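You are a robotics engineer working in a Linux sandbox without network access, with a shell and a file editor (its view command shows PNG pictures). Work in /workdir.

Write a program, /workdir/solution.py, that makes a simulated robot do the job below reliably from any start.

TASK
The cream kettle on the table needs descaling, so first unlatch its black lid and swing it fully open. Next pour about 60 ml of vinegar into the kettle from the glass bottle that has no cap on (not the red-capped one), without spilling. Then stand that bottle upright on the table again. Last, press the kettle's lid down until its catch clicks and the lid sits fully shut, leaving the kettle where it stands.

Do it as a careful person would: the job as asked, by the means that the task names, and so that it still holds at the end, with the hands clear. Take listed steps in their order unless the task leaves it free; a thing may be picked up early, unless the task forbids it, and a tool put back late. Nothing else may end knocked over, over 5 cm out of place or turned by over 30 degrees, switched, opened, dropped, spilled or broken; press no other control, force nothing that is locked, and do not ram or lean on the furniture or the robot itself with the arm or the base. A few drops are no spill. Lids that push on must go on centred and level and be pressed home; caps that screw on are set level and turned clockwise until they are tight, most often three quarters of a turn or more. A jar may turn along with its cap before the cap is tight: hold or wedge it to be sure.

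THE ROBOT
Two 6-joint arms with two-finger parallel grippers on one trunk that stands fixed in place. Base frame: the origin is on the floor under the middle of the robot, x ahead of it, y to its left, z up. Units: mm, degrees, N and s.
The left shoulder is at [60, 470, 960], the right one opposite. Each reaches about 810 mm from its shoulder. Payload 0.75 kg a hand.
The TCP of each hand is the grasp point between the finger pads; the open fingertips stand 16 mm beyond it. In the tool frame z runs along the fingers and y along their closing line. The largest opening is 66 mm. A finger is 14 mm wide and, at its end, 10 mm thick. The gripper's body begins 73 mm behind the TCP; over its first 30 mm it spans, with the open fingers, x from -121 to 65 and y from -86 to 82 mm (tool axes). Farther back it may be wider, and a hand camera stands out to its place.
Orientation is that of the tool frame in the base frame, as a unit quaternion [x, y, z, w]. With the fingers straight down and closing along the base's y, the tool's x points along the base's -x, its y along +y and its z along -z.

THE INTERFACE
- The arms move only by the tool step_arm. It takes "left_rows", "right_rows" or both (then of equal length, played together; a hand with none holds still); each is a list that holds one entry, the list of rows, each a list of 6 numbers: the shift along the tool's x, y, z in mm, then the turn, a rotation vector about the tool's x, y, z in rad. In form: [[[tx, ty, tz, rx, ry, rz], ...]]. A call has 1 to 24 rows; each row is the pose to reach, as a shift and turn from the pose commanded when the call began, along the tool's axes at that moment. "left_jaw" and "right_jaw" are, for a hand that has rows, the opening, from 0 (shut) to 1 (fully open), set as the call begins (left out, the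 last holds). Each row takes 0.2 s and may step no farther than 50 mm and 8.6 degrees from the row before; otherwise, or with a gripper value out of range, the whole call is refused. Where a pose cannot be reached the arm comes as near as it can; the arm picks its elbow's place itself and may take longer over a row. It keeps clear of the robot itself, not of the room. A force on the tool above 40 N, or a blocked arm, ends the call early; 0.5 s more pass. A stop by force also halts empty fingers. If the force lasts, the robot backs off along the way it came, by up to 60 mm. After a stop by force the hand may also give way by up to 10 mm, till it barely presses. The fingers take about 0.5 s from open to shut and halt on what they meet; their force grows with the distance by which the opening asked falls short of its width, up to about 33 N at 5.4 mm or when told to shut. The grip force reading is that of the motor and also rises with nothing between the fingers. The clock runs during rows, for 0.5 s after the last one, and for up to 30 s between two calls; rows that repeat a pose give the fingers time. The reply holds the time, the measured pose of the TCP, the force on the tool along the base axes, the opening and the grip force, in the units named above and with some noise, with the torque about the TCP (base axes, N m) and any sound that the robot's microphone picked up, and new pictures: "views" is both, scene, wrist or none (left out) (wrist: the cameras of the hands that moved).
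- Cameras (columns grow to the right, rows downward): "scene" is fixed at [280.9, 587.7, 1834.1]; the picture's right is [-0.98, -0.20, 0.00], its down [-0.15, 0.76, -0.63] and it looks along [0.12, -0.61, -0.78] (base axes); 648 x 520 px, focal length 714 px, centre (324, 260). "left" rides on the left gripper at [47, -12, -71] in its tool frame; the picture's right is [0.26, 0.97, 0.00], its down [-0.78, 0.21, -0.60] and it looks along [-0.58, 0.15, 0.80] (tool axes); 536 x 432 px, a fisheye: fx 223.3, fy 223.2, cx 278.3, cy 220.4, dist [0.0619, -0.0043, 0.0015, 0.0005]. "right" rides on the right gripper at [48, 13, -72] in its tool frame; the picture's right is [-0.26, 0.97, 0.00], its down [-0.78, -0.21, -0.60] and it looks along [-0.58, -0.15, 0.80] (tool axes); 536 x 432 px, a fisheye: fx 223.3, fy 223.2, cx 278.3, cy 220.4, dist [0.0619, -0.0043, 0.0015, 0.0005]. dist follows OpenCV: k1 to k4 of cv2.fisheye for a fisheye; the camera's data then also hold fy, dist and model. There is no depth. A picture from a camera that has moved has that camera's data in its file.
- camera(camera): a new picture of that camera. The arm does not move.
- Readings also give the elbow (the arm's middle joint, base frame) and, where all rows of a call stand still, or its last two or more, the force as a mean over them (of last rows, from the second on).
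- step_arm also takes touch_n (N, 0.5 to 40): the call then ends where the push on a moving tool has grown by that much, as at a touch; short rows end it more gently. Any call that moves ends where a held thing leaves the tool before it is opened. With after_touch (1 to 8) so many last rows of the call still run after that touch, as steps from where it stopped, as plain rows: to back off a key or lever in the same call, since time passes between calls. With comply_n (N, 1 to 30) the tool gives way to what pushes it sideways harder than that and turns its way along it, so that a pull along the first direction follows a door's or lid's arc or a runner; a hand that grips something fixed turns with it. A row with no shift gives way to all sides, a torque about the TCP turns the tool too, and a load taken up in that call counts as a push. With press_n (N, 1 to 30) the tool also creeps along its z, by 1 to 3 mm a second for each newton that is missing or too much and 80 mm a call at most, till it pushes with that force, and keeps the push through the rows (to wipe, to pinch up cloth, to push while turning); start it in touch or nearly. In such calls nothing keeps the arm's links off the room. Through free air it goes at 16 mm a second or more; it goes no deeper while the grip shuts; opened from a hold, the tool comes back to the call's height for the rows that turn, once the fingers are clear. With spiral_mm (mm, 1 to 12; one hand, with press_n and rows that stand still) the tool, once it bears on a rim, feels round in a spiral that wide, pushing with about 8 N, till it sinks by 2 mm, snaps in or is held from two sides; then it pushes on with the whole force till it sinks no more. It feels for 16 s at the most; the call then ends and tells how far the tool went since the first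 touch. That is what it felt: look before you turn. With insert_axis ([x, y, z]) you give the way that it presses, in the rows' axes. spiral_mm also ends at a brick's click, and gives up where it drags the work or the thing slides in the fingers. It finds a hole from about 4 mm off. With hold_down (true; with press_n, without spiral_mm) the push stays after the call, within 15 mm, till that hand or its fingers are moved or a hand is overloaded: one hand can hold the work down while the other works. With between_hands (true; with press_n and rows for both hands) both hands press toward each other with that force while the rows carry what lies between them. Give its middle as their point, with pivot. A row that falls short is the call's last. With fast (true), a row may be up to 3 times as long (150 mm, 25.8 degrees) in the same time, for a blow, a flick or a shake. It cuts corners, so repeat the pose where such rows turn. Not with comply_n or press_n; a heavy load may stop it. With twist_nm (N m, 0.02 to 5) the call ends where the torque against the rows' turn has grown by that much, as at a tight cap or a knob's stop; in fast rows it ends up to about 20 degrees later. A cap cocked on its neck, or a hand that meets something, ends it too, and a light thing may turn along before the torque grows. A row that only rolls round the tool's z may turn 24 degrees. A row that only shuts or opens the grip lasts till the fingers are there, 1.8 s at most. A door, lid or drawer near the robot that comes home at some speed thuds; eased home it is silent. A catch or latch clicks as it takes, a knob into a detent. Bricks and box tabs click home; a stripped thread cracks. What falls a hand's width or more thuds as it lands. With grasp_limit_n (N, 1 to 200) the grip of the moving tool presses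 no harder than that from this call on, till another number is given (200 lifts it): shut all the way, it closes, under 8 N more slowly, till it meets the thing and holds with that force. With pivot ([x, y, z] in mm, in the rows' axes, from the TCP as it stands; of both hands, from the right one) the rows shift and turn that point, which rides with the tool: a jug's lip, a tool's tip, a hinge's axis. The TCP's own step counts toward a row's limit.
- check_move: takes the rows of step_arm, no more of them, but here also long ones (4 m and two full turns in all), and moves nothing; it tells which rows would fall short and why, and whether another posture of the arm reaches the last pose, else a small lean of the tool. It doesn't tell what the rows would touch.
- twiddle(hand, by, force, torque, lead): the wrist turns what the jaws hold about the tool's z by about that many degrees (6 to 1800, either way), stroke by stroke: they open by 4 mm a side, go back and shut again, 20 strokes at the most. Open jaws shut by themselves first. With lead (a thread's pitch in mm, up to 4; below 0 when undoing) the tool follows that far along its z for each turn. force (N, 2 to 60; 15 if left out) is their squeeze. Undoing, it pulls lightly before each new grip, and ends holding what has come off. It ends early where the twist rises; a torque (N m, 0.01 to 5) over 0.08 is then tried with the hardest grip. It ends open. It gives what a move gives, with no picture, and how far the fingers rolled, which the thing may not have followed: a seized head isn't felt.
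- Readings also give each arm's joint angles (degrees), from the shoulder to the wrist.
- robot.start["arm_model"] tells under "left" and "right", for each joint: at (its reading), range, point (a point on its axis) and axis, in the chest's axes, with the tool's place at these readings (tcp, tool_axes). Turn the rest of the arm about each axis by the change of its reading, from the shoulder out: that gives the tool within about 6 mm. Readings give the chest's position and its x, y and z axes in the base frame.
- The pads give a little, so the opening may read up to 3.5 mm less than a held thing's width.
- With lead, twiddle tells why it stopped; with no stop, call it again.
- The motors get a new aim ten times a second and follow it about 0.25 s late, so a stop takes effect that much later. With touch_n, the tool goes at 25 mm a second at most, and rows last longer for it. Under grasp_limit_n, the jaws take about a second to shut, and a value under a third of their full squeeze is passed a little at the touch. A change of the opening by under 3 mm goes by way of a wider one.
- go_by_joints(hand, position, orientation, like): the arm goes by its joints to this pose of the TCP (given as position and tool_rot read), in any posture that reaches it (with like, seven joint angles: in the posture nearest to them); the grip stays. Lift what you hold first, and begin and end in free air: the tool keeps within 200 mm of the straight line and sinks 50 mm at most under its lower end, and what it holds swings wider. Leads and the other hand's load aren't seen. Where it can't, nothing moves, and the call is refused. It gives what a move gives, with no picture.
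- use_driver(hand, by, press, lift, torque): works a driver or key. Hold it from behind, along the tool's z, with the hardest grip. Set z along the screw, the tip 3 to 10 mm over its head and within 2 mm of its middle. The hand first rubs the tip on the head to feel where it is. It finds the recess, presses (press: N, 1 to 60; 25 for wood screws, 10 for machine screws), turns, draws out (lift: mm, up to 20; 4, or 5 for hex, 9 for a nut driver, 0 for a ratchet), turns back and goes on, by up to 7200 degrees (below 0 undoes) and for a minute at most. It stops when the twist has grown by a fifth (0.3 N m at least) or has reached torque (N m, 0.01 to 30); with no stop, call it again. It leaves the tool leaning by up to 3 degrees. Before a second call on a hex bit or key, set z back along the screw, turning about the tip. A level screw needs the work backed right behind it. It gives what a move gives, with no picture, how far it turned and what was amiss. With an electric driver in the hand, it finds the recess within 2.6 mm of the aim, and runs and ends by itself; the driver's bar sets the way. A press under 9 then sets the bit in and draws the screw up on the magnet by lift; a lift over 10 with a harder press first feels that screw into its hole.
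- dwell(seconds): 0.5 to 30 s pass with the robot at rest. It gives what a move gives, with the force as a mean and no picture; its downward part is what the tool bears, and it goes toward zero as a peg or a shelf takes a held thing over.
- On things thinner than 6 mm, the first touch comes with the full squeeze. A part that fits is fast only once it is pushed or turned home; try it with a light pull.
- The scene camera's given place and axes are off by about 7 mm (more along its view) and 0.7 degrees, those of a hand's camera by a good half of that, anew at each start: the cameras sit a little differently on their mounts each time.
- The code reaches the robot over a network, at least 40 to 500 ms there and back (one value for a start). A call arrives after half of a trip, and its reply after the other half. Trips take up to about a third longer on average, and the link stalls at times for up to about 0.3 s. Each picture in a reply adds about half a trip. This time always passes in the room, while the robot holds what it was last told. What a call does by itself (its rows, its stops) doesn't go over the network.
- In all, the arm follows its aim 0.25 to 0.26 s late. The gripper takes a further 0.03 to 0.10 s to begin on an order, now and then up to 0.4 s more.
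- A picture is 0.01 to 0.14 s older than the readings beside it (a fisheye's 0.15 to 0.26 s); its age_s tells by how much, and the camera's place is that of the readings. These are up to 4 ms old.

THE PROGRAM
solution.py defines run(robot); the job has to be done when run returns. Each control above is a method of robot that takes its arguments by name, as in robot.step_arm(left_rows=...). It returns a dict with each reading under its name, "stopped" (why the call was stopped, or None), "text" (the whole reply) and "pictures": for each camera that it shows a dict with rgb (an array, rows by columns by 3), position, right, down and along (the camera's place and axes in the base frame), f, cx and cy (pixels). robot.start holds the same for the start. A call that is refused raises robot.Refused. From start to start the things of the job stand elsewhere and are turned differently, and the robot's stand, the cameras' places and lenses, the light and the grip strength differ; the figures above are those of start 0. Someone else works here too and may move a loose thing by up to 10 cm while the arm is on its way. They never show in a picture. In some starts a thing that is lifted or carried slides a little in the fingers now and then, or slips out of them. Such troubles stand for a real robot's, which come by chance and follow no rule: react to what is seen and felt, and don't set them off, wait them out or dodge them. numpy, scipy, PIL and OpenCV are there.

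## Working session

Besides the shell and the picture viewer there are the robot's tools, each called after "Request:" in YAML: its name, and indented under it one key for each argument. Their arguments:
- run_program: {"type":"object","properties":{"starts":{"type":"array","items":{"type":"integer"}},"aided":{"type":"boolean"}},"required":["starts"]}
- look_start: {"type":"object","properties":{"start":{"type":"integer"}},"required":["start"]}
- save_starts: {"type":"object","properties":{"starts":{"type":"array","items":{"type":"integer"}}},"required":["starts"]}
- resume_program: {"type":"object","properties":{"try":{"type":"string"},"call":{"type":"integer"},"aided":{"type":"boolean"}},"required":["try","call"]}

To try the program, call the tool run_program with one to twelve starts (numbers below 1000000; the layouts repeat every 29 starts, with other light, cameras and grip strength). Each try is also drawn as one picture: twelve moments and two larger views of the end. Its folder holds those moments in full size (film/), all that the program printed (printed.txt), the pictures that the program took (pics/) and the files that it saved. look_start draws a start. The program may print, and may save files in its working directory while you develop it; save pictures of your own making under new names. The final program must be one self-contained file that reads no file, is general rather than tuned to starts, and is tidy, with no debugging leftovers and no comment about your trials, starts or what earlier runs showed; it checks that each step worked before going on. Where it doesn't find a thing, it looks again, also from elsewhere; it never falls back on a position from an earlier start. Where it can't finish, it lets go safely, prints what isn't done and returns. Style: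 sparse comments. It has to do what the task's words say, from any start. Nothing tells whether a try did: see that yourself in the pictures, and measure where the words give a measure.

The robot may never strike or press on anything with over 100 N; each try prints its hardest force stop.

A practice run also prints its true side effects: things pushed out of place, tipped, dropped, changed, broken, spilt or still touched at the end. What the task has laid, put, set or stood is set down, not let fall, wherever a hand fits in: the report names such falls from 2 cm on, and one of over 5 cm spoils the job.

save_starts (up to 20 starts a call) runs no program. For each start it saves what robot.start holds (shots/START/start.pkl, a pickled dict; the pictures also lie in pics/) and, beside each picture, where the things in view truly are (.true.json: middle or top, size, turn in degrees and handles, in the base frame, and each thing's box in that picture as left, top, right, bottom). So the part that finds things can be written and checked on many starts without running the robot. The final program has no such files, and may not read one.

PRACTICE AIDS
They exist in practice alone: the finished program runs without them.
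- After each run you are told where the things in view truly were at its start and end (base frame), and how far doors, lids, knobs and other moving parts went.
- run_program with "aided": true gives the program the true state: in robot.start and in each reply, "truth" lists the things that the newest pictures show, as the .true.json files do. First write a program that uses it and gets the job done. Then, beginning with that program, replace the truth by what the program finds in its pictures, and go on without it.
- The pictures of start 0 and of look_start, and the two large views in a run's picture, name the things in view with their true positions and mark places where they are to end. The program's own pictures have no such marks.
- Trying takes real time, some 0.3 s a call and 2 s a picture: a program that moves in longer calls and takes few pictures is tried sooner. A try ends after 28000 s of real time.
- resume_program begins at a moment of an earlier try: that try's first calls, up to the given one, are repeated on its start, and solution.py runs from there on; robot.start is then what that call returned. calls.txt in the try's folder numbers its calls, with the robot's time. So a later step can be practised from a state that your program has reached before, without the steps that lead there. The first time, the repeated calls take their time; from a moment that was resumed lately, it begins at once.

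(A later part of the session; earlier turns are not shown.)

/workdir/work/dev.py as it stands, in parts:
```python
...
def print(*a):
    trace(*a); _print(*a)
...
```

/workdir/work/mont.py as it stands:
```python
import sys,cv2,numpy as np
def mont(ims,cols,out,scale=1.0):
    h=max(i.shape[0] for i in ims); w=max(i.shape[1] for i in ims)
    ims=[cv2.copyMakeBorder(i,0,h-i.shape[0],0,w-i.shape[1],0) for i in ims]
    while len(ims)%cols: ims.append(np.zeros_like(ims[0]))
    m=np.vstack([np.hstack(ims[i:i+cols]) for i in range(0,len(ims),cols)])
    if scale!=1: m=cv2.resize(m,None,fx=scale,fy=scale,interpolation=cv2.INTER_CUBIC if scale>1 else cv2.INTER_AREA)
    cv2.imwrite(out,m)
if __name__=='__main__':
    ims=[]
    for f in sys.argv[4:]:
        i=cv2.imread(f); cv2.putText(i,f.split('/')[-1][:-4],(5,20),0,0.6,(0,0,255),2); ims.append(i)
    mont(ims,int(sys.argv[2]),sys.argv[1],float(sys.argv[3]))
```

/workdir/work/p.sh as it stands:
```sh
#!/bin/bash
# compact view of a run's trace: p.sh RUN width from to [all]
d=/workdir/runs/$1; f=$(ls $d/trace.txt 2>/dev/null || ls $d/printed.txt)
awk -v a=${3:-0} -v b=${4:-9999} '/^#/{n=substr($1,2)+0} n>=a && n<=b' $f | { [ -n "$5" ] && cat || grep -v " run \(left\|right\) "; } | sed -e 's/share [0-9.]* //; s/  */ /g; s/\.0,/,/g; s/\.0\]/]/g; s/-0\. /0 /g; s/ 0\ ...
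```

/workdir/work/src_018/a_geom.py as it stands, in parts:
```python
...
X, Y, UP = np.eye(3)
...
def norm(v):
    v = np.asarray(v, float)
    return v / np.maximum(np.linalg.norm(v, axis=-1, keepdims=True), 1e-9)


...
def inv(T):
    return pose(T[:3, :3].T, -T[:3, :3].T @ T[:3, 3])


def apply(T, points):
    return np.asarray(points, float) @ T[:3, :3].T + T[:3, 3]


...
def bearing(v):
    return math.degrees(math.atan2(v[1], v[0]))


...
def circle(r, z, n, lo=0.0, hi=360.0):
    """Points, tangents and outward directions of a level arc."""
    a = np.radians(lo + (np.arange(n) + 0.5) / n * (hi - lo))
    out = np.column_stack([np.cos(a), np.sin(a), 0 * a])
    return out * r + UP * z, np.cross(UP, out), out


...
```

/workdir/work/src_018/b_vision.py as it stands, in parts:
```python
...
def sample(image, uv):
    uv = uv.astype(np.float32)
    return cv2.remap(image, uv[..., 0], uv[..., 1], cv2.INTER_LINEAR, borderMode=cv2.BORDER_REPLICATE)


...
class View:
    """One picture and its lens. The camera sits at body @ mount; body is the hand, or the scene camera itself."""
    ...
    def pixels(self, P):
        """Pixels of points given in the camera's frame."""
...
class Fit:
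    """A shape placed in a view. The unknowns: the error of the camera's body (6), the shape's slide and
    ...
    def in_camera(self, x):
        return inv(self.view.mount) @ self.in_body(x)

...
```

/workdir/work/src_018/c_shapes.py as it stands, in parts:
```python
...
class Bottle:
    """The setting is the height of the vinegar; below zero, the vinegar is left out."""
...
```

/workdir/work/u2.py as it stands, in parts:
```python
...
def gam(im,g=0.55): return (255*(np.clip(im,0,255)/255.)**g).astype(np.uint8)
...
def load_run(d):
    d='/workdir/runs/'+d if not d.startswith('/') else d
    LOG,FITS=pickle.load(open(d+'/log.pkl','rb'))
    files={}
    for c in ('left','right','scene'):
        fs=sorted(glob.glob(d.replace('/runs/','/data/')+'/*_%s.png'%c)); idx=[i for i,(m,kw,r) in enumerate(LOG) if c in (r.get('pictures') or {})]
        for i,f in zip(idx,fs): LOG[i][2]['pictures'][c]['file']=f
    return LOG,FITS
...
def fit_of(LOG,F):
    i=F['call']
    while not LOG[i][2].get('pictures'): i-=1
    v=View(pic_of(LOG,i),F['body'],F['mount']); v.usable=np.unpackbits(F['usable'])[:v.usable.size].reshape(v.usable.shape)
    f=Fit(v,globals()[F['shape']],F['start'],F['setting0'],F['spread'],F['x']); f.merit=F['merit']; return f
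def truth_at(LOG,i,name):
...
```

View /workdir/work/v4.jpg

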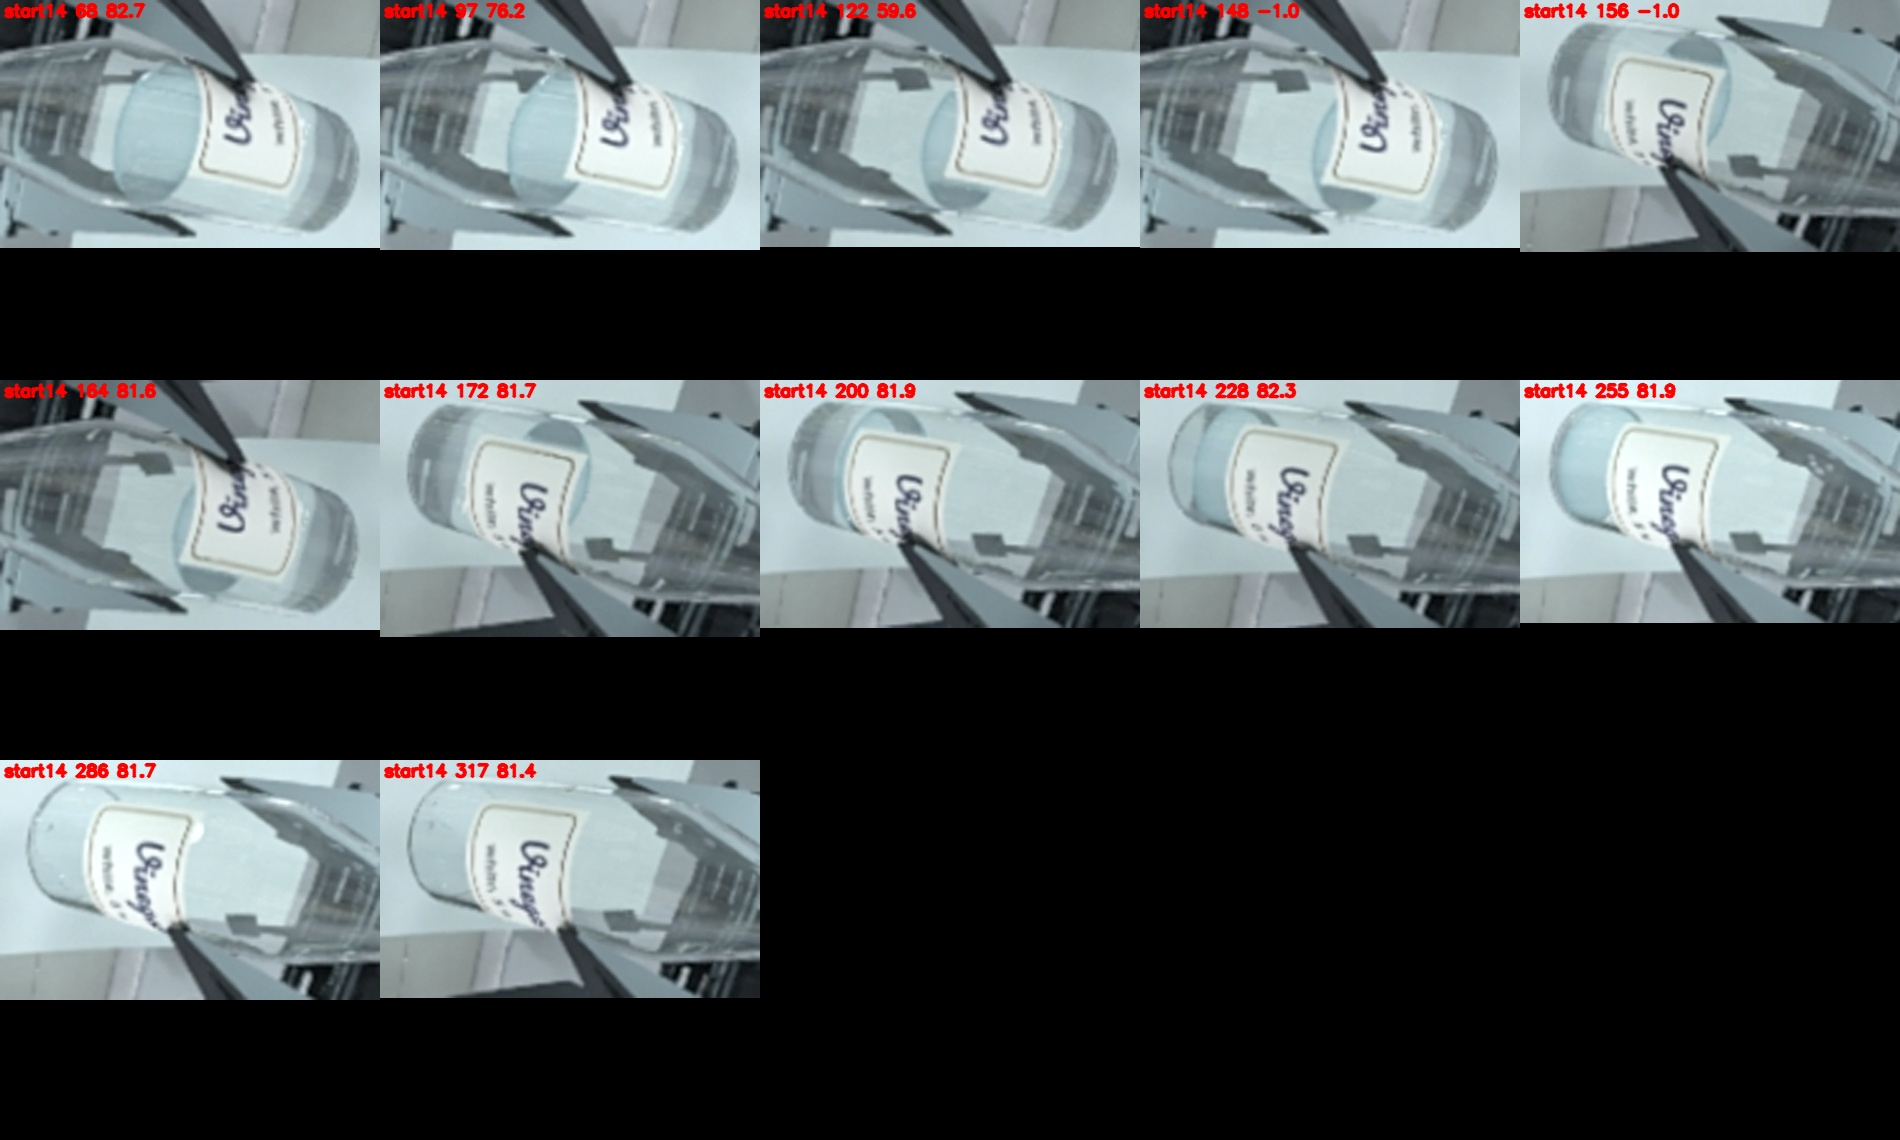

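```bash
cd /workdir/work; cat > g_set.py <<'EOF'
from u2 import *
S=[]
for d in sorted(glob.glob('/workdir/runs/0*_start*')):
    if not os.path.exists(d+'/log.pkl') or d.split('/')[-1]<'012': continue
    try: L,F=load_run(d)
    except Exception as e: print(d,e); continue
    for f in F:
        if f['tag']=='gauge':
            try: fit=fit_of(L,f)
            except Exception as e: print(d,e); continue
            fit.setting0=-1; v=fit.view; v.maps={}
            S.append((d.split('/')[-1].replace('start',''),f['call'],f['setting0'],f['merit'],v.rgb.astype(np.uint8),v.f,v.c,v.dist,np.packbits(v.usable),fit.in_camera(fit.x)))
pickle.dump(S,open('gauges.pkl','wb')); print(len(S))
for s in S: 
    e=inv(s[9])[:3,3]; print(s[0],s[1],round(s[2],1),round(s[3],2),'el',round(math.degrees(math.atan2(e[2]-60,np.hypot(*e[:2])))),round(np.linalg.norm(e)),end=' | ')
EOF
python3 g_set.py; cat > g_u.py <<'EOF'
from u2 import *
S=pickle.load(open('gauges.pkl','rb'))
def get(s):
    v=View(dict(rgb=s[4],f=s[5][0],fy=s[5][1],cx=s[6][0],cy=s[6][1],dist=s[7],model='fisheye'),np.eye(4)); v.usable=np.unpackbits(s[8])[:v.usable.size].reshape(v.usable.shape)
    f=Fit(v,Bottle,s[9],-1,[1]*10); f.merit=s[3]; return f
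def upright(f,px=2.0):
    T=f.in_camera(f.x); e=inv(T)[:3,3]; d=norm(e-UP*65); r=norm(np.cross(UP,d)); u=np.cross(d,r)
    a,b=np.meshgrid(np.arange(-36,36,1/px),np.arange(62,-66,-1/px)); P=UP*65+a[...,None]*r+b[...,None]*u
    to=lambda Q:(lambda q:np.stack([(q@r+36)*px,(62-q@u)*px],-1))(e+(Q-e)*(((UP*65-e)@d)/((Q-e)@d))[...,None]-UP*65)
    return sample(f.view.rgb,f.view.pixels(apply(T,P))),to
EOF
cat > g_v.py <<'EOF'
from g_u import *
ims=[]
for i,s in list(enumerate(S))[int(sys.argv[1]):int(sys.argv[2])]:
    f=get(s); im,to=upright(f); rgb=cv2.GaussianBlur(im,(0,0),1.5)+12; b=np.log(rgb[...,1:].mean(2)/rgb[...,0]); b=b-np.median(b)
    a=np.ascontiguousarray(gam(im[...,::-1],0.8)); c=cv2.applyColorMap(np.clip(128+b*900,0,255).astype(np.uint8),cv2.COLORMAP_JET)
    cv2.putText(a,'%d %s %.0f'%(i,s[0][1:],s[2]),(2,12),0,0.45,(0,0,255),1,cv2.LINE_AA); ims.append(np.vstack([a,c]))
n=13; ims+=[ims[0]*0]*(-len(ims)%n); cv2.imwrite('v4.jpg',np.vstack([np.hstack(ims[i:i+n]) for i in range(0,len(ims),n)]),[1,92])
EOF
python3 g_v.py 0 39
```

```text
87
012_1 63 82.0 0.55 el 42 294 | 012_10 59 82.0 0.5 el 46 275 | 012_2 58 82.0 0.54 el 40 272 | 012_2 82 72.5 0.54 el 44 279 | 012_2 102 58.5 0.6 el 41 281 | 012_2 122 49.6 0.58 el 42 282 | 012_3 61 74.0 0.53 el 37 275 | 012_3 104 71.9 0.58 el 37 273 | 012_3 126 75.7 0.57 el 36 272 | 012_3 148 59.1 0.61 el 39 277 | 015_1 103 80.2 0.65 el 45 298 | 015_1 130 77.6 0.61 el 44 297 | 015_1 155 63.1 0.63 el 43 295 | 015_1 181 55.4 0.62 el 45 298 | 015_10 64 79.4 0.51 el 43 279 | 015_10 89 69.1 0.55 el 49 288 | 015_10 112 55.3 0.53 el 49 289 | 015_10 135 56.1 0.55 el 51 289 | 015_10 158 38.7 0.57 el 50 290 | 015_4 157 84.4 0.58 el 36 259 | 015_4 182 81.5 0.61 el 36 268 | 015_4 203 67.3 0.58 el 39 267 | 015_4 224 43.5 0.59 el 37 268 | 015_5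 64 80.0 0.56 el 53 294 | 015_5 92 75.9 0.6 el 53 284 | 015_5 121 34.6 0.54 el 54 282 | 017_1 92 80.1 0.61 el 45 294 | 017_1 119 72.1 0.62 el 44 294 | 017_1 144 61.6 0.61 el 44 296 | 017_1 169 49.3 0.61 el 44 293 | 017_10 51 71.7 0.42 el 45 289 | 017_11 42 80.7 0.62 el 40 285 | 017_11 69 80.4 0.63 el 36 266 | 017_11 94 70.5 0.6 el 36 266 | 017_11 118 53.1 0.61 el 38 269 | 017_5 45 79.4 0.59 el 55 291 | 017_5 71 79.1 0.54 el 54 289 | 017_5 96 71.5 0.55 el 50 304 | 017_5 121 61.0 0.54 el 53 299 | 017_5 149 60.3 0.57 el 52 297 | 017_5 179 50.5 0.56 el 51 299 | 017_6 46 83.1 0.54 el 36 268 | 017_6 73 73.2 0.61 el 35 270 | 017_6 98 58.8 0.61 el 35 271 | 017_7 44 80.3 0.65 el 45 277 | 017_7 69 80.9 0.64 el 47 283 | 017_7 92 75.8 0.59 el 48 290 | 017_7 114 60.3 0.66 el 48 292 | 017_7 138 54.8 0.59 el 48 294 | 017_8 58 82.0 0.56 el 38 292 | 017_8 86 64.4 0.53 el 43 275 | 017_8 112 60.9 0.55 el 37 279 | 018_1 65 79.7 0.65 el 41 275 | 018_1 96 74.8 0.63 el 40 287 | 018_1 124 56.2 0.65 el 42 295 | 018_1 152 54.6 0.65 el 42 295 | 018_10 116 -1 0.57 el 41 270 | 018_10 126 79.7 0.55 el 48 279 | 018_10 156 65.8 0.49 el 49 278 | 018_10 185 54.2 0.51 el 48 280 | 018_4 121 80.9 0.58 el 33 255 | 018_4 150 80.2 0.56 el 33 264 | 018_4 178 79.1 0.53 el 36 268 | 018_4 206 54.2 0.5 el 32 266 | 021_12 65 80.2 0.59 el 37 277 | 021_12 95 79.1 0.63 el 34 273 | 021_12 123 57.5 0.6 el 34 273 | 021_12 154 53.4 0.62 el 35 277 | 021_13 74 80.2 0.62 el 43 270 | 021_13 104 73.6 0.6 el 40 269 | 021_13 134 55.9 0.6 el 40 269 | 021_14 68 82.7 0.64 el 36 269 | 021_14 97 76.2 0.65 el 35 269 | 021_14 122 59.6 0.65 el 36 270 | 021_14 148 -1 0.63 el 35 268 | 021_14 156 -1 0.65 el 34 264 | 021_14 164 81.6 0.63 el 34 265 | 021_14 172 81.7 0.63 el 33 262 | 021_14 200 81.9 0.61 el 36 266 | 021_14 228 82.3 0.65 el 34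 266 | 021_14 255 81.9 0.63 el 34 266 | 021_14 286 81.7 0.6 el 36 271 | 021_14 317 81.4 0.64 el 34 261 | 021_8 63 80.3 0.55 el 51 279 | 021_8 91 80.9 0.58 el 46 273 | 021_8 162 67.4 0.58 el 51 287 | 021_8 190 56.3 0.6 el 43 281 | 
```

View /workdir/work/v4.jpg

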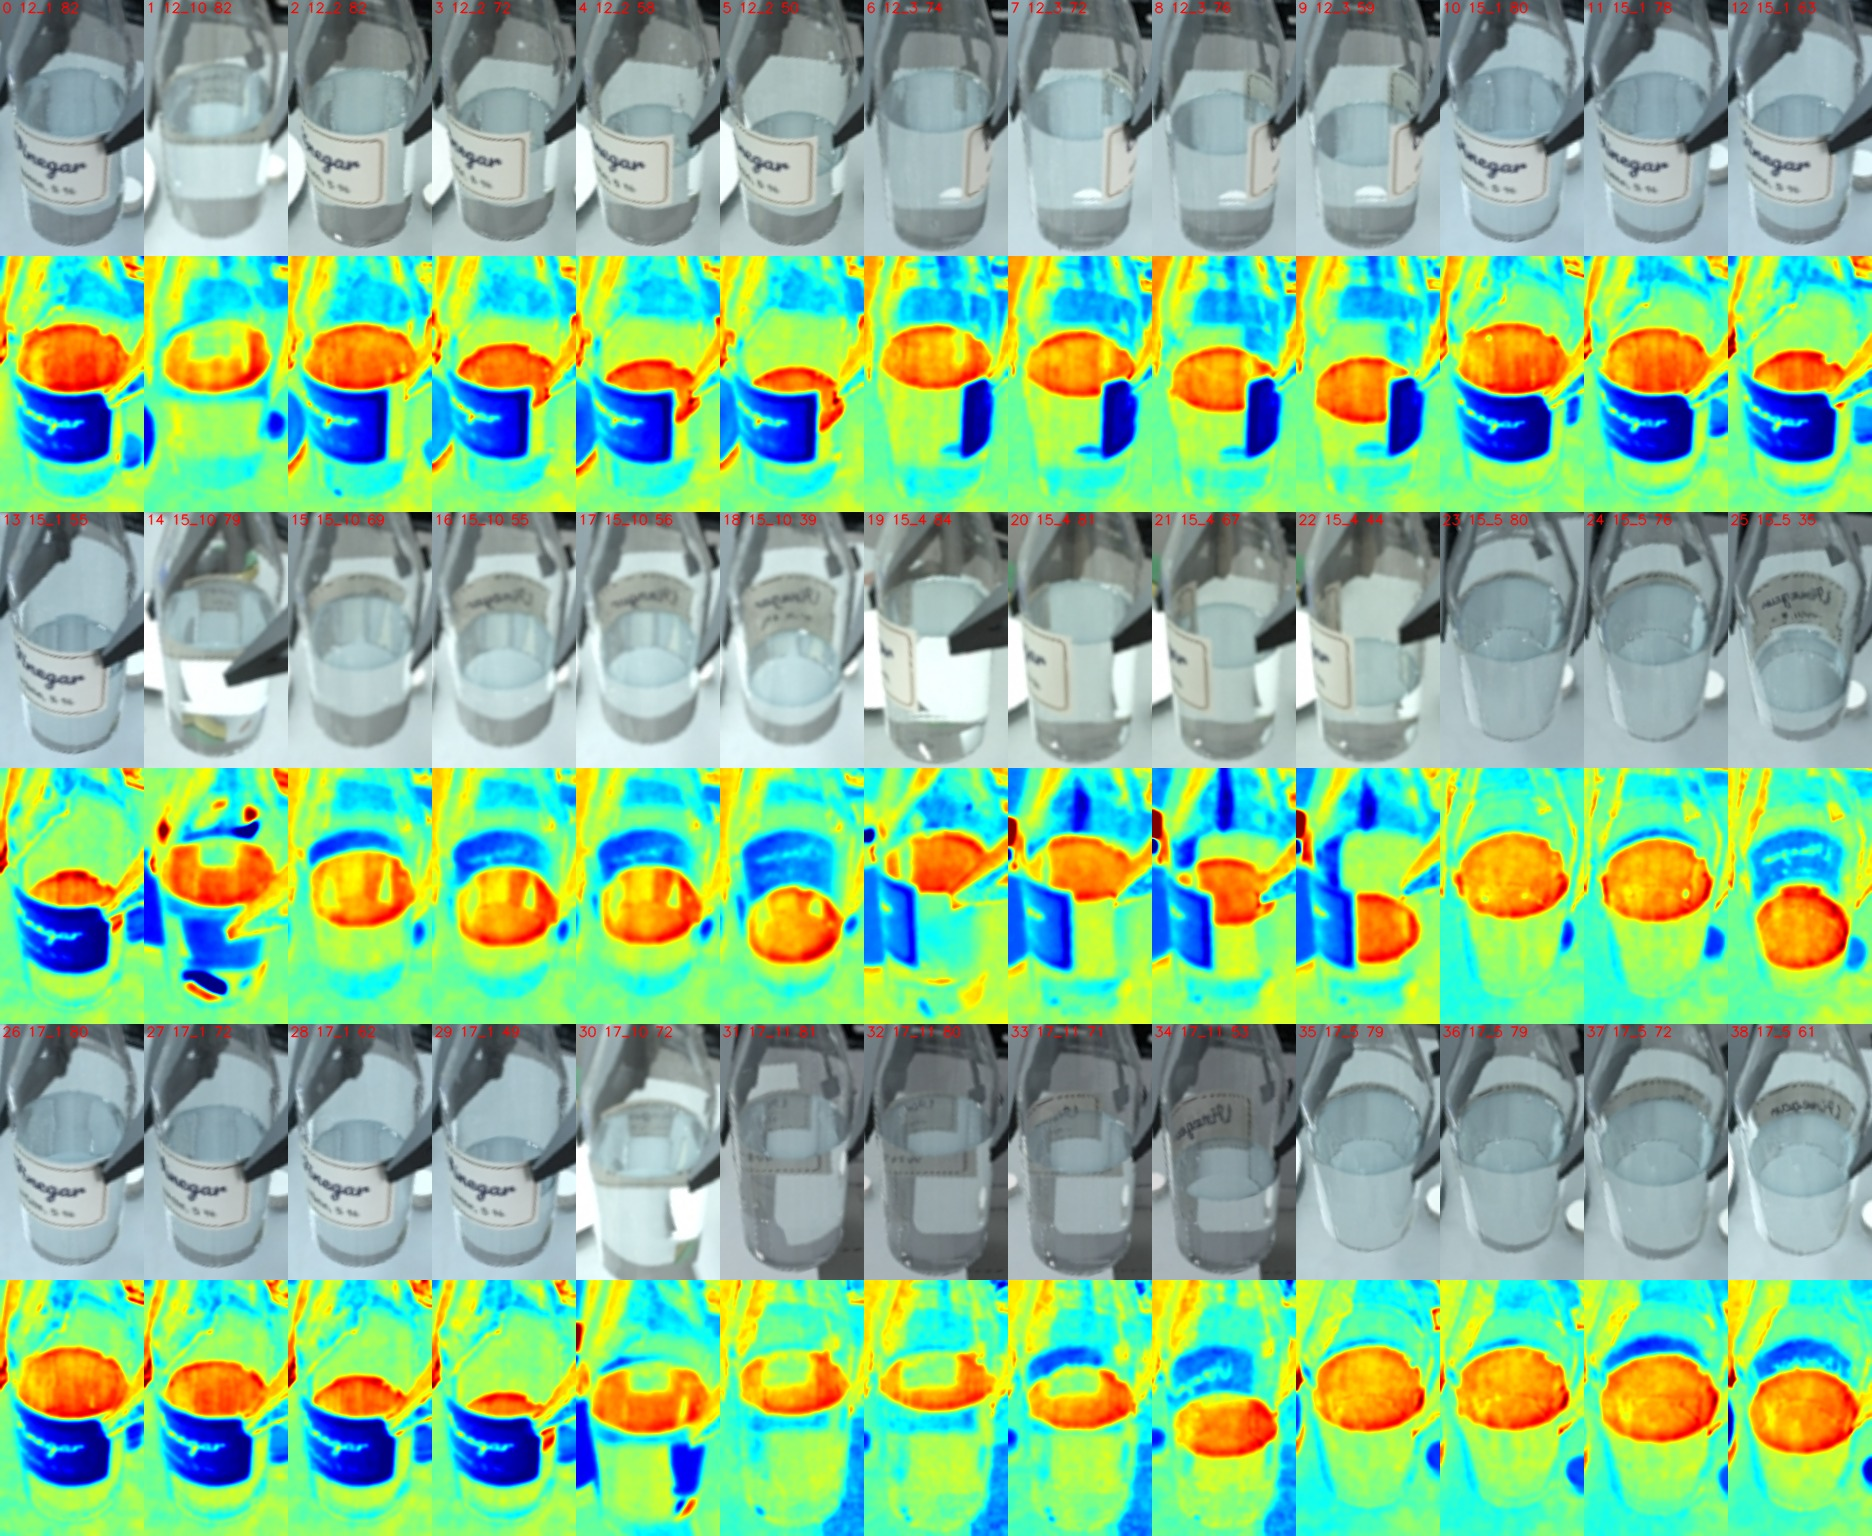

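```bash
cd /workdir/work; python3 g_v.py 48 87; cat > g_t.py <<'EOF'
from g_u import *
last=None
for i,s in enumerate(S):
    fit=get(s); view, T, levels = fit.view, fit.in_camera(fit.x), np.arange(25, 100, 0.5)
    rgb, near = cv2.GaussianBlur(view.rgb, (0, 0), 0.8) + 12, bearing(inv(T)[:3, 3]); B=np.log(rgb[..., 1:].mean(2) / rgb[..., 0])
    arcs = [circle(Bottle.bore, 0, 15, a - 45, a + 45)[0] + levels[:, None, None] * UP for a in (near, near + 180)]
    blue = np.array([sample(B, view.pixels(apply(T, arc))) for arc in arcs])
    im,_=upright(fit); r=cv2.GaussianBlur(im,(0,0),1.5)+12; m=np.median(np.log(r[...,1:].mean(2)/r[...,0]))
    if s[0]!=last: print('\n',s[0],end=': '); last=s[0]
    print('%d[%.0f %.0f %.0f]'%(i,1000*np.percentile(blue,95),1000*m,1000*np.median(B[view.usable>0])),end=' ')
EOF
python3 g_t.py
```

```text
 012_1: 0[275 174 141] 
 012_10: 1[195 114 100] 
 012_2: 2[196 108 88] 3[193 109 87] 4[197 107 86] 5[199 111 86] 
 012_3: 6[222 139 123] 7[220 137 123] 8[221 136 123] 9[218 136 123] 
 015_1: 10[278 183 145] 11[270 182 146] 12[265 180 145] 13[266 182 145] 
 015_10: 14[198 105 89] 15[192 113 99] 16[196 110 98] 17[197 110 98] 18[198 109 98] 
 015_4: 19[161 73 68] 20[160 83 56] 21[170 83 55] 22[168 83 55] 
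 015_5: 23[236 160 134] 24[235 158 134] 25[243 144 133] 
 017_1: 26[280 183 145] 27[266 181 144] 28[264 181 144] 29[261 181 144] 
 017_10: 30[189 109 80] 
 017_11: 31[185 103 85] 32[182 104 88] 33[188 105 88] 34[188 101 88] 
 017_5: 35[243 163 133] 36[238 160 135] 37[238 159 134] 38[238 155 134] 39[238 155 133] 40[242 151 134] 
 017_6: 41[174 99 89] 42[180 98 87] 43[184 98 87] 
 017_7: 44[254 175 149] 45[258 175 149] 46[248 168 151] 47[254 165 149] 48[248 160 151] 
 017_8: 49[251 154 135] 50[240 155 135] 51[243 155 135] 
 018_1: 52[268 172 164] 53[258 170 162] 54[257 173 161] 55[260 173 161] 
 018_10: 56[202 104 87] 57[197 115 100] 58[197 115 100] 59[193 111 99] 
 018_4: 60[168 86 75] 61[169 87 72] 62[171 88 71] 63[173 81 56] 
 021_12: 64[200 117 75] 65[197 115 75] 66[199 115 75] 67[200 114 73] 
 021_13: 68[210 115 69] 69[196 107 69] 70[195 107 69] 
 021_14: 71[205 136 125] 72[207 135 125] 73[209 132 125] 74[194 131 125] 75[188 131 120] 76[180 131 125] 77[177 130 120] 78[166 130 120] 79[165 130 120] 80[162 129 120] 81[140 129 120] 82[143 127 120] 
 021_8: 83[256 161 145] 84[257 160 145] 85[241 159 145] 86[252 155 136] 
```

View /workdir/work/v4.jpg

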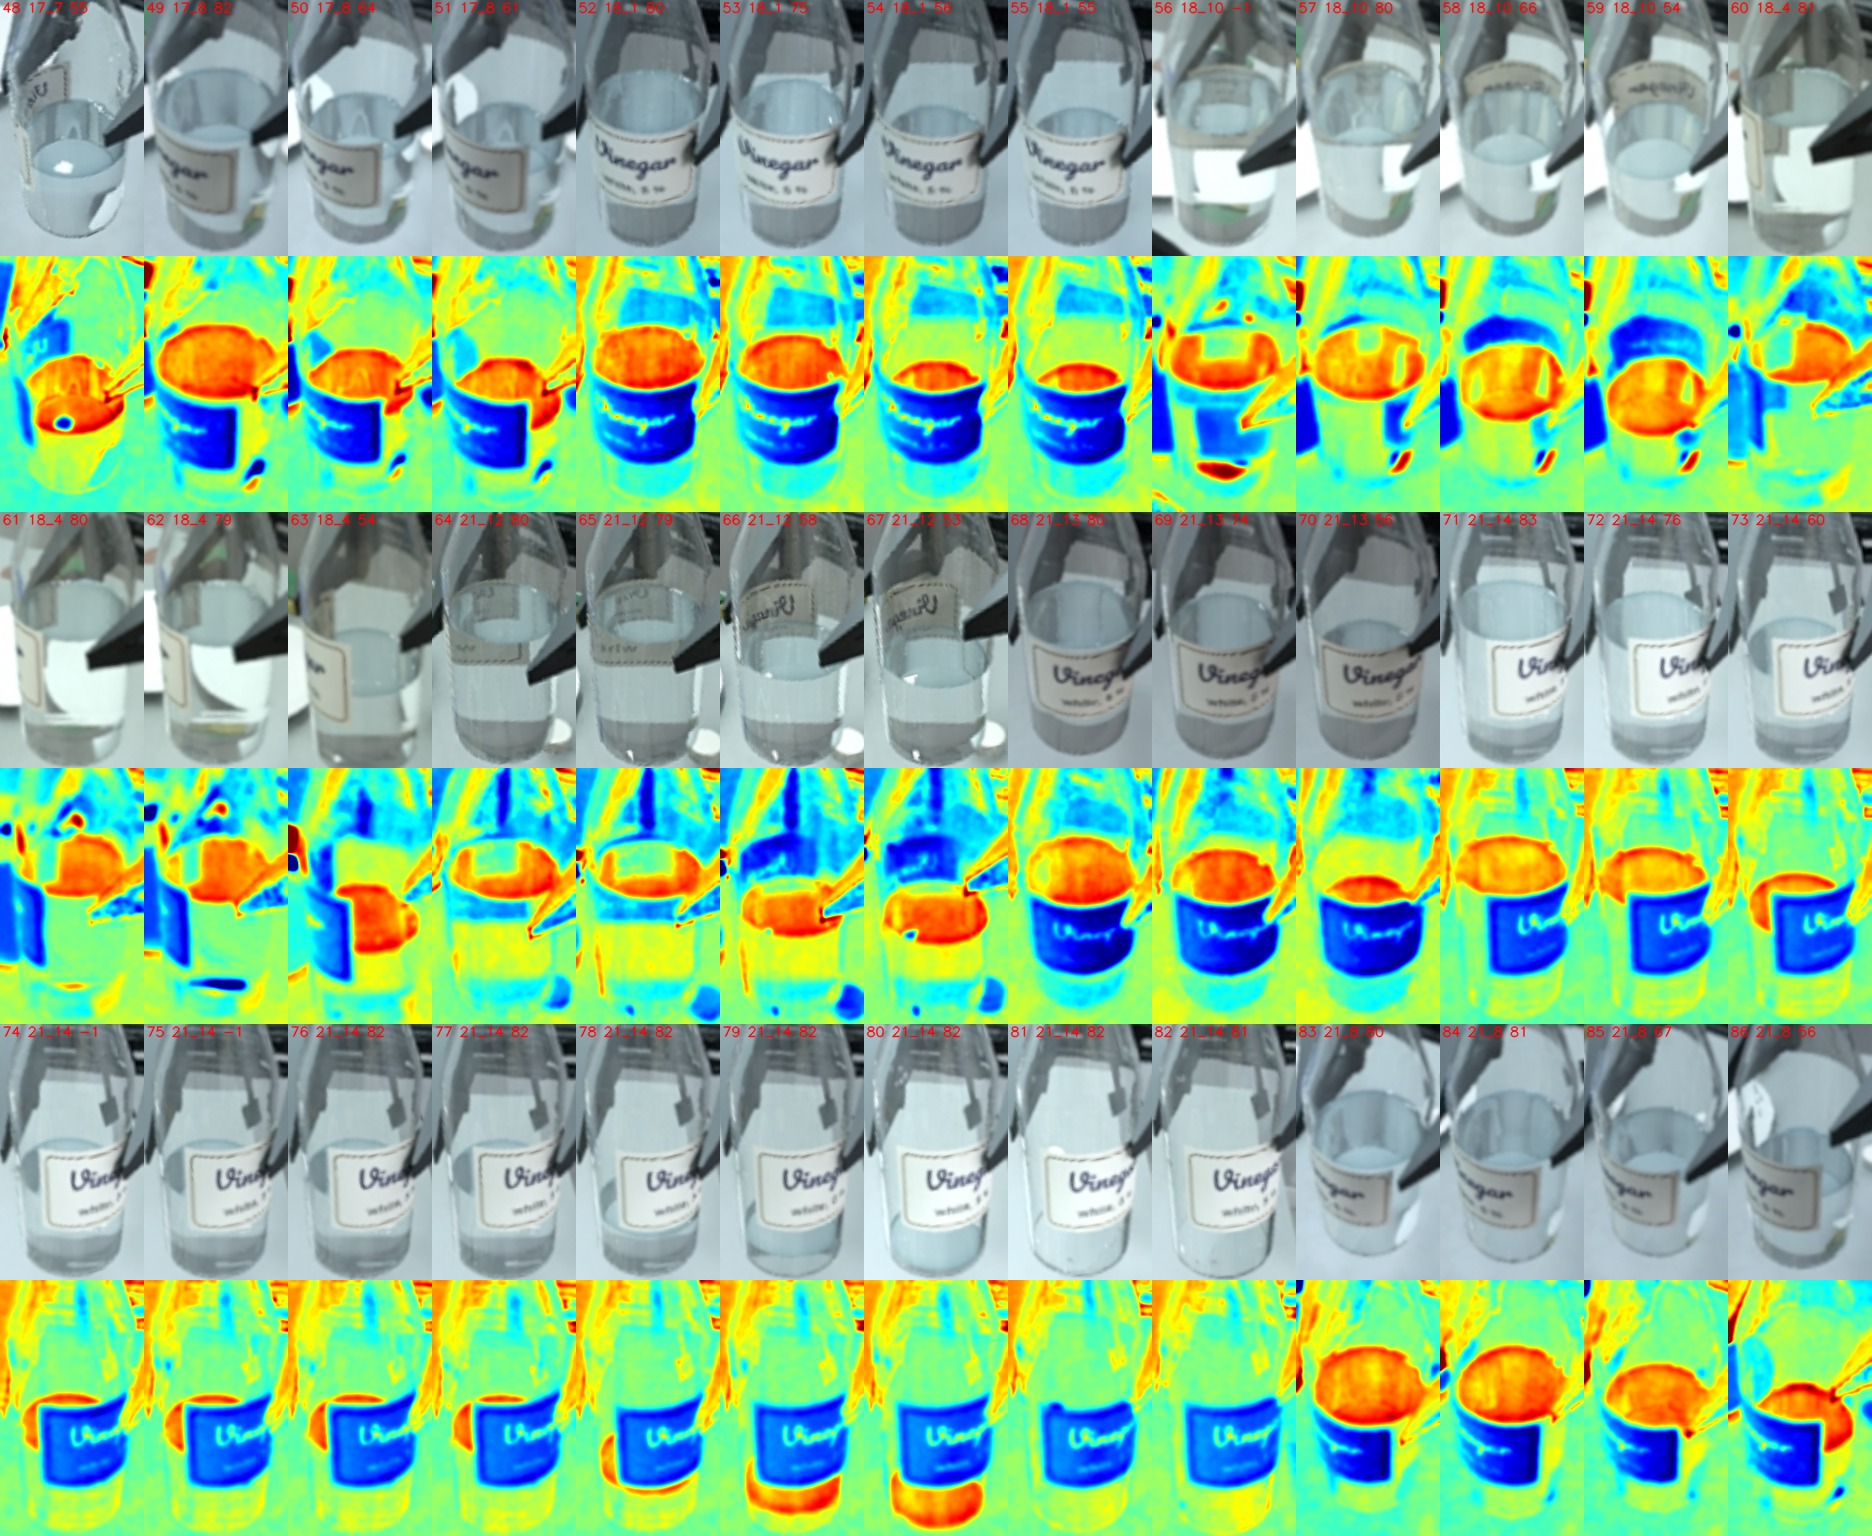

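```bash
cd /workdir/work; cat > g_l.py <<'EOF'
from g_u import *
def vinegar_level(fit):
    view, T, levels = fit.view, fit.in_camera(fit.x), np.arange(10, 100, 0.5)
    rgb, near = cv2.GaussianBlur(view.rgb, (0, 0), 0.8) + 12, bearing(inv(T)[:3, 3])
    blueness = np.log(rgb[..., 1:].mean(2) / rgb[..., 0])
    def along(radius, middle):
        arc = circle(radius, 0, 24, middle - W, middle + W)[0] + levels[:, None, None] * UP
        return sample(blueness, view.pixels(apply(T, arc)))
    plain = np.median([along(40, near), along(40, near + 180), along(20, near + 180)])
    front, back = (along(Bottle.bore, a) - plain for a in (near, near + 180))
    label = np.median(front[(levels > 42) & (levels < 76)], 0) < -0.05
    label = np.convolve(label, [1, 1, 1], 'same') > 0
    front, back = np.clip([front, back], 0, 0.08) / 0.08
    k = K
    steps = ((front[k:] - front[:-k]) * ~label + back[:-k] - back[k:]).mean(1)
    peak = np.abs(np.arange(len(steps)) - steps.argmax()) < 14
    mid = levels[k // 2:-k // 2]
    parts=[]
    for st in (((front[k:] - front[:-k]) * ~label).mean(1), (back[:-k] - back[k:]).mean(1)):
        parts.append(np.average(mid, weights=np.maximum(st - 0.6 * st[peak].max(), 0) * peak+1e-9) if st[peak].max()>0.2 else np.nan)
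    return np.average(mid, weights=np.maximum(steps - 0.6 * steps.max(), 0) * peak), steps.max(), steps[~peak].max(), label.mean(), parts, plain
W,K=int(sys.argv[1]),int(sys.argv[2])
last=None
for i,s in enumerate(S):
    f=get(s); l,a,b,lab,parts,plain=vinegar_level(f); e=inv(s[9])[:3,3]
    print('%2d %7s old %5.1f new %5.1f  %.2f %.2f lab %.1f  f %.1f b %.1f el %.0f plain %.0f'%(i,s[0],s[2],l,a,b,lab,*parts,math.degrees(math.atan2(e[2]-60,np.hypot(*e[:2]))),plain*1000),end='\n' if i%2 else '   |  ')
EOF
python3 g_l.py 60 8
```

```text
 0   012_1 old  82.0 new  80.7  0.72 0.10 lab 0.9  f nan b 80.8 el 42 plain 177   |   1  012_10 old  82.0 new  84.8  0.78 0.19 lab 0.0  f 85.3 b nan el 46 plain 118
 2   012_2 old  82.0 new  81.1  0.95 0.09 lab 0.8  f nan b 81.3 el 40 plain 108   |   3   012_2 old  72.5 new  67.2  0.70 0.14 lab 0.8  f nan b 66.7 el 44 plain 110
 4   012_2 old  58.5 new  57.7  0.83 0.08 lab 0.8  f 57.6 b 57.7 el 41 plain 110   |   5   012_2 old  49.6 new  52.0  0.85 0.07 lab 0.8  f nan b 52.0 el 42 plain 114
 6   012_3 old  74.0 new  80.4  1.18 0.08 lab 0.3  f 79.9 b 80.7 el 37 plain 148   |   7   012_3 old  71.9 new  76.4  1.01 0.06 lab 0.4  f 75.6 b 77.1 el 37 plain 145
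 8   012_3 old  75.7 new  67.0  1.05 0.02 lab 0.4  f 66.4 b 67.6 el 36 plain 141   |   9   012_3 old  59.1 new  60.2  1.10 0.05 lab 0.4  f 60.5 b 60.0 el 39 plain 139
10   015_1 old  80.2 new  80.3  0.73 0.08 lab 0.9  f nan b 80.3 el 45 plain 185   |  11   015_1 old  77.6 new  77.4  0.79 0.08 lab 0.9  f nan b 77.5 el 44 plain 185
12   015_1 old  63.1 new  62.6  0.63 0.09 lab 0.9  f nan b 62.6 el 43 plain 182   |  13   015_1 old  55.4 new  54.9  0.63 0.08 lab 0.9  f nan b 55.1 el 45 plain 182
14  015_10 old  79.4 new  79.6  0.66 0.22 lab 0.5  f 80.2 b 79.0 el 43 plain 107   |  15  015_10 old  69.1 new  69.1  0.81 0.09 lab 0.0  f 71.0 b 67.6 el 49 plain 121
16  015_10 old  55.3 new  55.2  0.99 0.13 lab 0.0  f 55.6 b 55.0 el 49 plain 113   |  17  015_10 old  56.1 new  55.9  0.82 0.10 lab 0.0  f 57.9 b 54.8 el 51 plain 112
18  015_10 old  38.7 new  38.5  0.89 0.08 lab 0.0  f 40.2 b 37.7 el 50 plain 106   |  19   015_4 old  84.4 new  84.5  0.88 0.19 lab 0.4  f 83.7 b 85.1 el 36 plain 69
20   015_4 old  81.5 new  80.5  0.80 0.04 lab 0.5  f 79.2 b 81.4 el 36 plain 90   |  21   015_4 old  67.3 new  67.0  0.89 0.13 lab 0.5  f 66.4 b 67.5 el 39 plain 89
22   015_4 old  43.5 new  43.2  0.64 0.05 lab 0.4  f 42.0 b 44.8 el 37 plain 88   |  23   015_5 old  80.0 new  79.8  1.04 0.06 lab 0.0  f 81.1 b 78.7 el 53 plain 171
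24   015_5 old  75.9 new  75.6  0.88 0.10 lab 0.0  f 77.9 b 74.3 el 53 plain 169   |  25   015_5 old  34.6 new  33.7  0.73 0.11 lab 0.0  f 33.2 b 35.1 el 54 plain 141
26   017_1 old  80.1 new  80.2  0.76 0.10 lab 0.9  f nan b 80.2 el 45 plain 186   |  27   017_1 old  72.1 new  72.1  0.78 0.05 lab 0.9  f nan b 72.1 el 44 plain 183
28   017_1 old  61.6 new  61.3  0.67 0.07 lab 0.9  f nan b 61.3 el 44 plain 182   |  29   017_1 old  49.3 new  49.4  0.64 0.08 lab 0.9  f nan b 49.4 el 44 plain 182
30  017_10 old  71.7 new  71.8  0.64 0.19 lab 0.2  f 72.7 b 69.3 el 45 plain 115   |  31  017_11 old  80.7 new  80.5  1.18 0.14 lab 0.0  f 81.1 b 79.2 el 40 plain 104
32  017_11 old  80.4 new  80.2  1.24 0.24 lab 0.0  f 80.4 b 79.7 el 36 plain 105   |  33  017_11 old  70.5 new  70.2  1.24 0.26 lab 0.0  f 70.3 b 70.0 el 36 plain 109
34  017_11 old  53.1 new  53.0  1.11 0.11 lab 0.0  f 53.5 b 52.2 el 38 plain 101   |  35   017_5 old  79.4 new  79.1  0.87 0.07 lab 0.0  f 81.2 b 77.7 el 55 plain 176
36   017_5 old  79.1 new  79.0  0.76 0.10 lab 0.0  f 81.4 b 77.1 el 54 plain 174   |  37   017_5 old  71.5 new  70.2  0.66 0.06 lab 0.0  f 68.2 b 72.6 el 50 plain 176
38   017_5 old  61.0 new  60.9  1.08 0.05 lab 0.0  f 60.4 b 61.2 el 53 plain 161   |  39   017_5 old  60.3 new  60.1  1.01 0.08 lab 0.0  f 59.2 b 60.8 el 52 plain 159
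40   017_5 old  50.5 new  50.3  0.80 0.10 lab 0.0  f 48.3 b 51.9 el 51 plain 153   |  41   017_6 old  83.1 new  83.1  1.00 0.28 lab 0.0  f 82.9 b 83.7 el 36 plain 99
42   017_6 old  73.2 new  73.4  0.94 0.35 lab 0.0  f 73.3 b 73.4 el 35 plain 103   |  43   017_6 old  58.8 new  58.8  0.76 0.39 lab 0.0  f 58.5 b nan el 35 plain 108
44   017_7 old  80.3 new  80.0  1.17 0.10 lab 0.3  f 80.9 b 79.4 el 45 plain 182   |  45   017_7 old  80.9 new  80.7  0.85 0.06 lab 0.2  f 82.6 b 79.1 el 47 plain 182
46   017_7 old  75.8 new  76.2  0.72 0.17 lab 0.2  f 76.8 b 73.9 el 48 plain 184   |  47   017_7 old  60.3 new  60.2  1.01 0.11 lab 0.2  f 61.5 b 59.4 el 48 plain 169
48   017_7 old  54.8 new  54.8  0.94 0.16 lab 0.1  f 54.8 b 54.6 el 48 plain 165   |  49   017_8 old  82.0 new  81.6  0.83 0.10 lab 0.7  f nan b 81.6 el 38 plain 162
50   017_8 old  64.4 new  64.1  0.92 0.07 lab 0.7  f 63.8 b 64.1 el 43 plain 158   |  51   017_8 old  60.9 new  61.0  0.51 0.10 lab 0.8  f nan b 61.0 el 37 plain 158
52   018_1 old  79.7 new  79.6  0.69 0.05 lab 1.0  f nan b 79.6 el 41 plain 172   |  53   018_1 old  74.8 new  74.7  0.73 0.05 lab 0.9  f nan b 74.7 el 40 plain 169
54   018_1 old  56.2 new  56.1  0.62 0.06 lab 0.9  f nan b 56.1 el 42 plain 173   |  55   018_1 old  54.6 new  54.6  0.63 0.07 lab 0.9  f nan b 54.6 el 42 plain 174
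56  018_10 old  -1.0 new  80.7  0.68 0.20 lab 0.5  f 81.5 b 79.2 el 41 plain 104   |  57  018_10 old  79.7 new  79.5  0.80 0.09 lab 0.3  f 80.6 b 77.9 el 48 plain 122
58  018_10 old  65.8 new  65.4  0.97 0.09 lab 0.1  f 66.0 b 65.0 el 49 plain 122   |  59  018_10 old  54.2 new  54.0  0.97 0.16 lab 0.0  f 54.2 b 53.8 el 48 plain 112
60   018_4 old  80.9 new  80.7  0.67 0.25 lab 0.2  f 80.0 b 83.4 el 33 plain 87   |  61   018_4 old  80.2 new  80.0  0.54 0.16 lab 0.3  f 79.3 b 83.8 el 33 plain 87
62   018_4 old  79.1 new  78.9  0.73 0.06 lab 0.3  f 78.1 b 80.7 el 36 plain 89   |  63   018_4 old  54.2 new  54.0  0.34 0.18 lab 0.5  f 47.7 b 54.0 el 32 plain 92
64  021_12 old  80.2 new  80.1  1.03 0.19 lab 0.0  f 80.7 b 79.1 el 37 plain 121   |  65  021_12 old  79.1 new  79.1  1.00 0.31 lab 0.0  f 79.6 b 78.0 el 34 plain 120
66  021_12 old  57.5 new  57.5  0.81 0.20 lab 0.0  f 57.4 b 57.4 el 34 plain 122   |  67  021_12 old  53.4 new  53.5  0.77 0.25 lab 0.0  f 52.9 b 54.3 el 35 plain 120
68  021_13 old  80.2 new  80.1  0.67 0.08 lab 1.0  f nan b 80.1 el 43 plain 119   |  69  021_13 old  73.6 new  73.4  0.63 0.08 lab 1.0  f nan b 73.4 el 40 plain 110
70  021_13 old  55.9 new  56.0  0.57 0.12 lab 1.0  f nan b 56.0 el 40 plain 110   |  71  021_14 old  82.7 new  82.7  0.82 0.07 lab 0.8  f nan b 83.0 el 36 plain 133
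72  021_14 old  76.2 new  76.1  0.78 0.02 lab 0.8  f nan b 76.5 el 35 plain 130   |  73  021_14 old  59.6 new  59.6  0.79 0.01 lab 0.8  f nan b 59.9 el 36 plain 128
74  021_14 old  -1.0 new  54.7  0.68 0.03 lab 0.8  f nan b 55.0 el 35 plain 127   |  75  021_14 old  -1.0 new  54.8  0.62 0.02 lab 0.8  f nan b 55.0 el 34 plain 126
76  021_14 old  81.6 new  55.0  0.63 0.01 lab 0.8  f nan b 55.2 el 34 plain 126   |  77  021_14 old  81.7 new  54.9  0.57 0.02 lab 0.8  f nan b 55.2 el 33 plain 125
78  021_14 old  81.9 new  30.2  0.14 0.06 lab 0.8  f nan b nan el 36 plain 126   |  79  021_14 old  82.3 new  83.5  0.05 0.04 lab 0.9  f nan b nan el 34 plain 125
80  021_14 old  81.9 new  89.8  0.04 0.03 lab 0.9  f nan b nan el 34 plain 124   |  81  021_14 old  81.7 new  23.3  0.03 0.03 lab 0.9  f nan b nan el 36 plain 124
82  021_14 old  81.4 new  82.0  0.06 0.03 lab 0.9  f nan b nan el 34 plain 122   |  83   021_8 old  80.3 new  80.0  0.76 0.10 lab 0.8  f nan b 79.9 el 51 plain 173
84   021_8 old  80.9 new  80.7  0.63 0.05 lab 0.8  f nan b 80.8 el 46 plain 167   |  85   021_8 old  67.4 new  67.1  0.72 0.06 lab 0.8  f nan b 67.3 el 51 plain 164
86   021_8 old  56.3 new  55.7  0.59 0.13 lab 0.7  f nan b 56.5 el 43 plain 158   |  
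```

```bash
cd /workdir; work/p.sh 021_start14 420 403 411 all; cat > work/t_q.py <<'EOF'
from u2 import *
L,F=load_run(sys.argv[1])
for i in range(int(sys.argv[2]),int(sys.argv[3])):
    m,kw,r=L[i]
    if m!='step_arm': continue
    side='right' if 'right_rows' in kw else 'left'
    print(i+1,len(kw[side+'_rows'][0]),np.round(r[side+'_joint angles']),[l for l in r['text'].split('\n') if 'reach' in l or 'stopp' in l])
EOF
cd work; python3 t_q.py 021_start14 402 411; grep -c "out of reach" ../runs/0{17,18,21}*/trace.txt
```

```text
#403 1027s run right 1 at [ 391.4 -200.7 892.2] err [-1.3 1.7 0 ] q [ 40. 22. 146. 2. -70. -1.] trim [ 0.5 -0.4 0 0.3 -0.6 0.4] F [ 1.3 -0.8 -11.6] open 55.7
#405 1030s run right 3 at [ 363.4 -218.6 901.9] err [-0.6 3.1 4. ] q [ 41. 19. 153. 3. -75. 0.] trim [ 0 -0.3 0.1 -0.1 -0.3 0 ] F [ 7.3 3.5 -14.7] open 65.9
#406 1032s run right 5 at [ 320.5 -250.8 911.2] err [0 1.6 2.4] q [ 43. 15. 164. 4. -83. 1.] trim [-0.2 -0.4 0.2 -0.4 0.2 -0.3] F [ 5. 1.5 -19.2] open 65.9
#407 1032s FIT track Bottle merit 0.65 support 57 x [-0.2 -5.1 -3.9 0.9 -1.3 1. 0 0 0 0 ] setting 81.4 lid 81.8 [431, 146, 918] 85.0 0 [387, -204, 911] 0
#409 1043s STOPPED None [-16. -19. 134. -28. -1. 61.] ["right hand out of reach, approached as far as the arm can: row 14 (row 14: the arm can't take that pose from this posture; short by 16.0 mm and 5.0 degrees)"]
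#410 1045s STOPPED None [-16. -19. 134. -42. 0 74.] ["right hand out of reach, approached as far as the arm can: row 6 (row 6: the arm can't take that pose from this posture; short by 17.0 mm and 5.0 degrees)"]
#410 1045s Trouble: the right arm fell short
#410 1045s STEP recover
#411 1051s run right 23 at [ 297.4 -471.1 1159.5] err [-3. -1.2 0.7] q [ 0 -20. 91. -1. 109. 0.] trim [-0.3 -0.2 0.1 -0.1 0 -0.4] F [-2.1 -1.8 -9.1] open 65.9
#411 1051s STEP leave
#411 1051s Not done: pouring (3 ml measured), shutting the lid
403 2 [ 40.  22.   0. 146.   2. -70.  -1.] []
404 5 [ 40.  22.   0. 146.   2. -70.  -1.] []
405 4 [ 41.  19.   0. 153.   3. -75.   0.] []
406 6 [ 43.  16.   0. 164.   4. -83.   1.] []
408 24 [-28. -19.   0. 166. -19. -86.  74.] []
409 24 [-16. -20.   0. 133. -29.  -1.  60.] ["right hand out of reach, approached as far as the arm can: row 14 (row 14: the arm can't take that pose from this posture; short by 16.0 mm and 5.0 degrees)"]
410 24 [-16. -20.   0. 133. -43.  -1.  74.] ["right hand out of reach, approached as far as the arm can: row 6 (row 6: the arm can't take that pose from this posture; short by 17.0 mm and 5.0 degrees)"]
411 24 [  0. -20.   0.  91.  -1. 109.   0.] []
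../runs/018_start1/trace.txt:1
../runs/018_start10/trace.txt:1
../runs/018_start4/trace.txt:0
../runs/018_start8/trace.txt:0
../runs/021_start12/trace.txt:0
../runs/021_start13/trace.txt:0
../runs/021_start14/trace.txt:2
../runs/021_start8/trace.txt:0grep: ../runs/017*/trace.txt: No such file or directory
```

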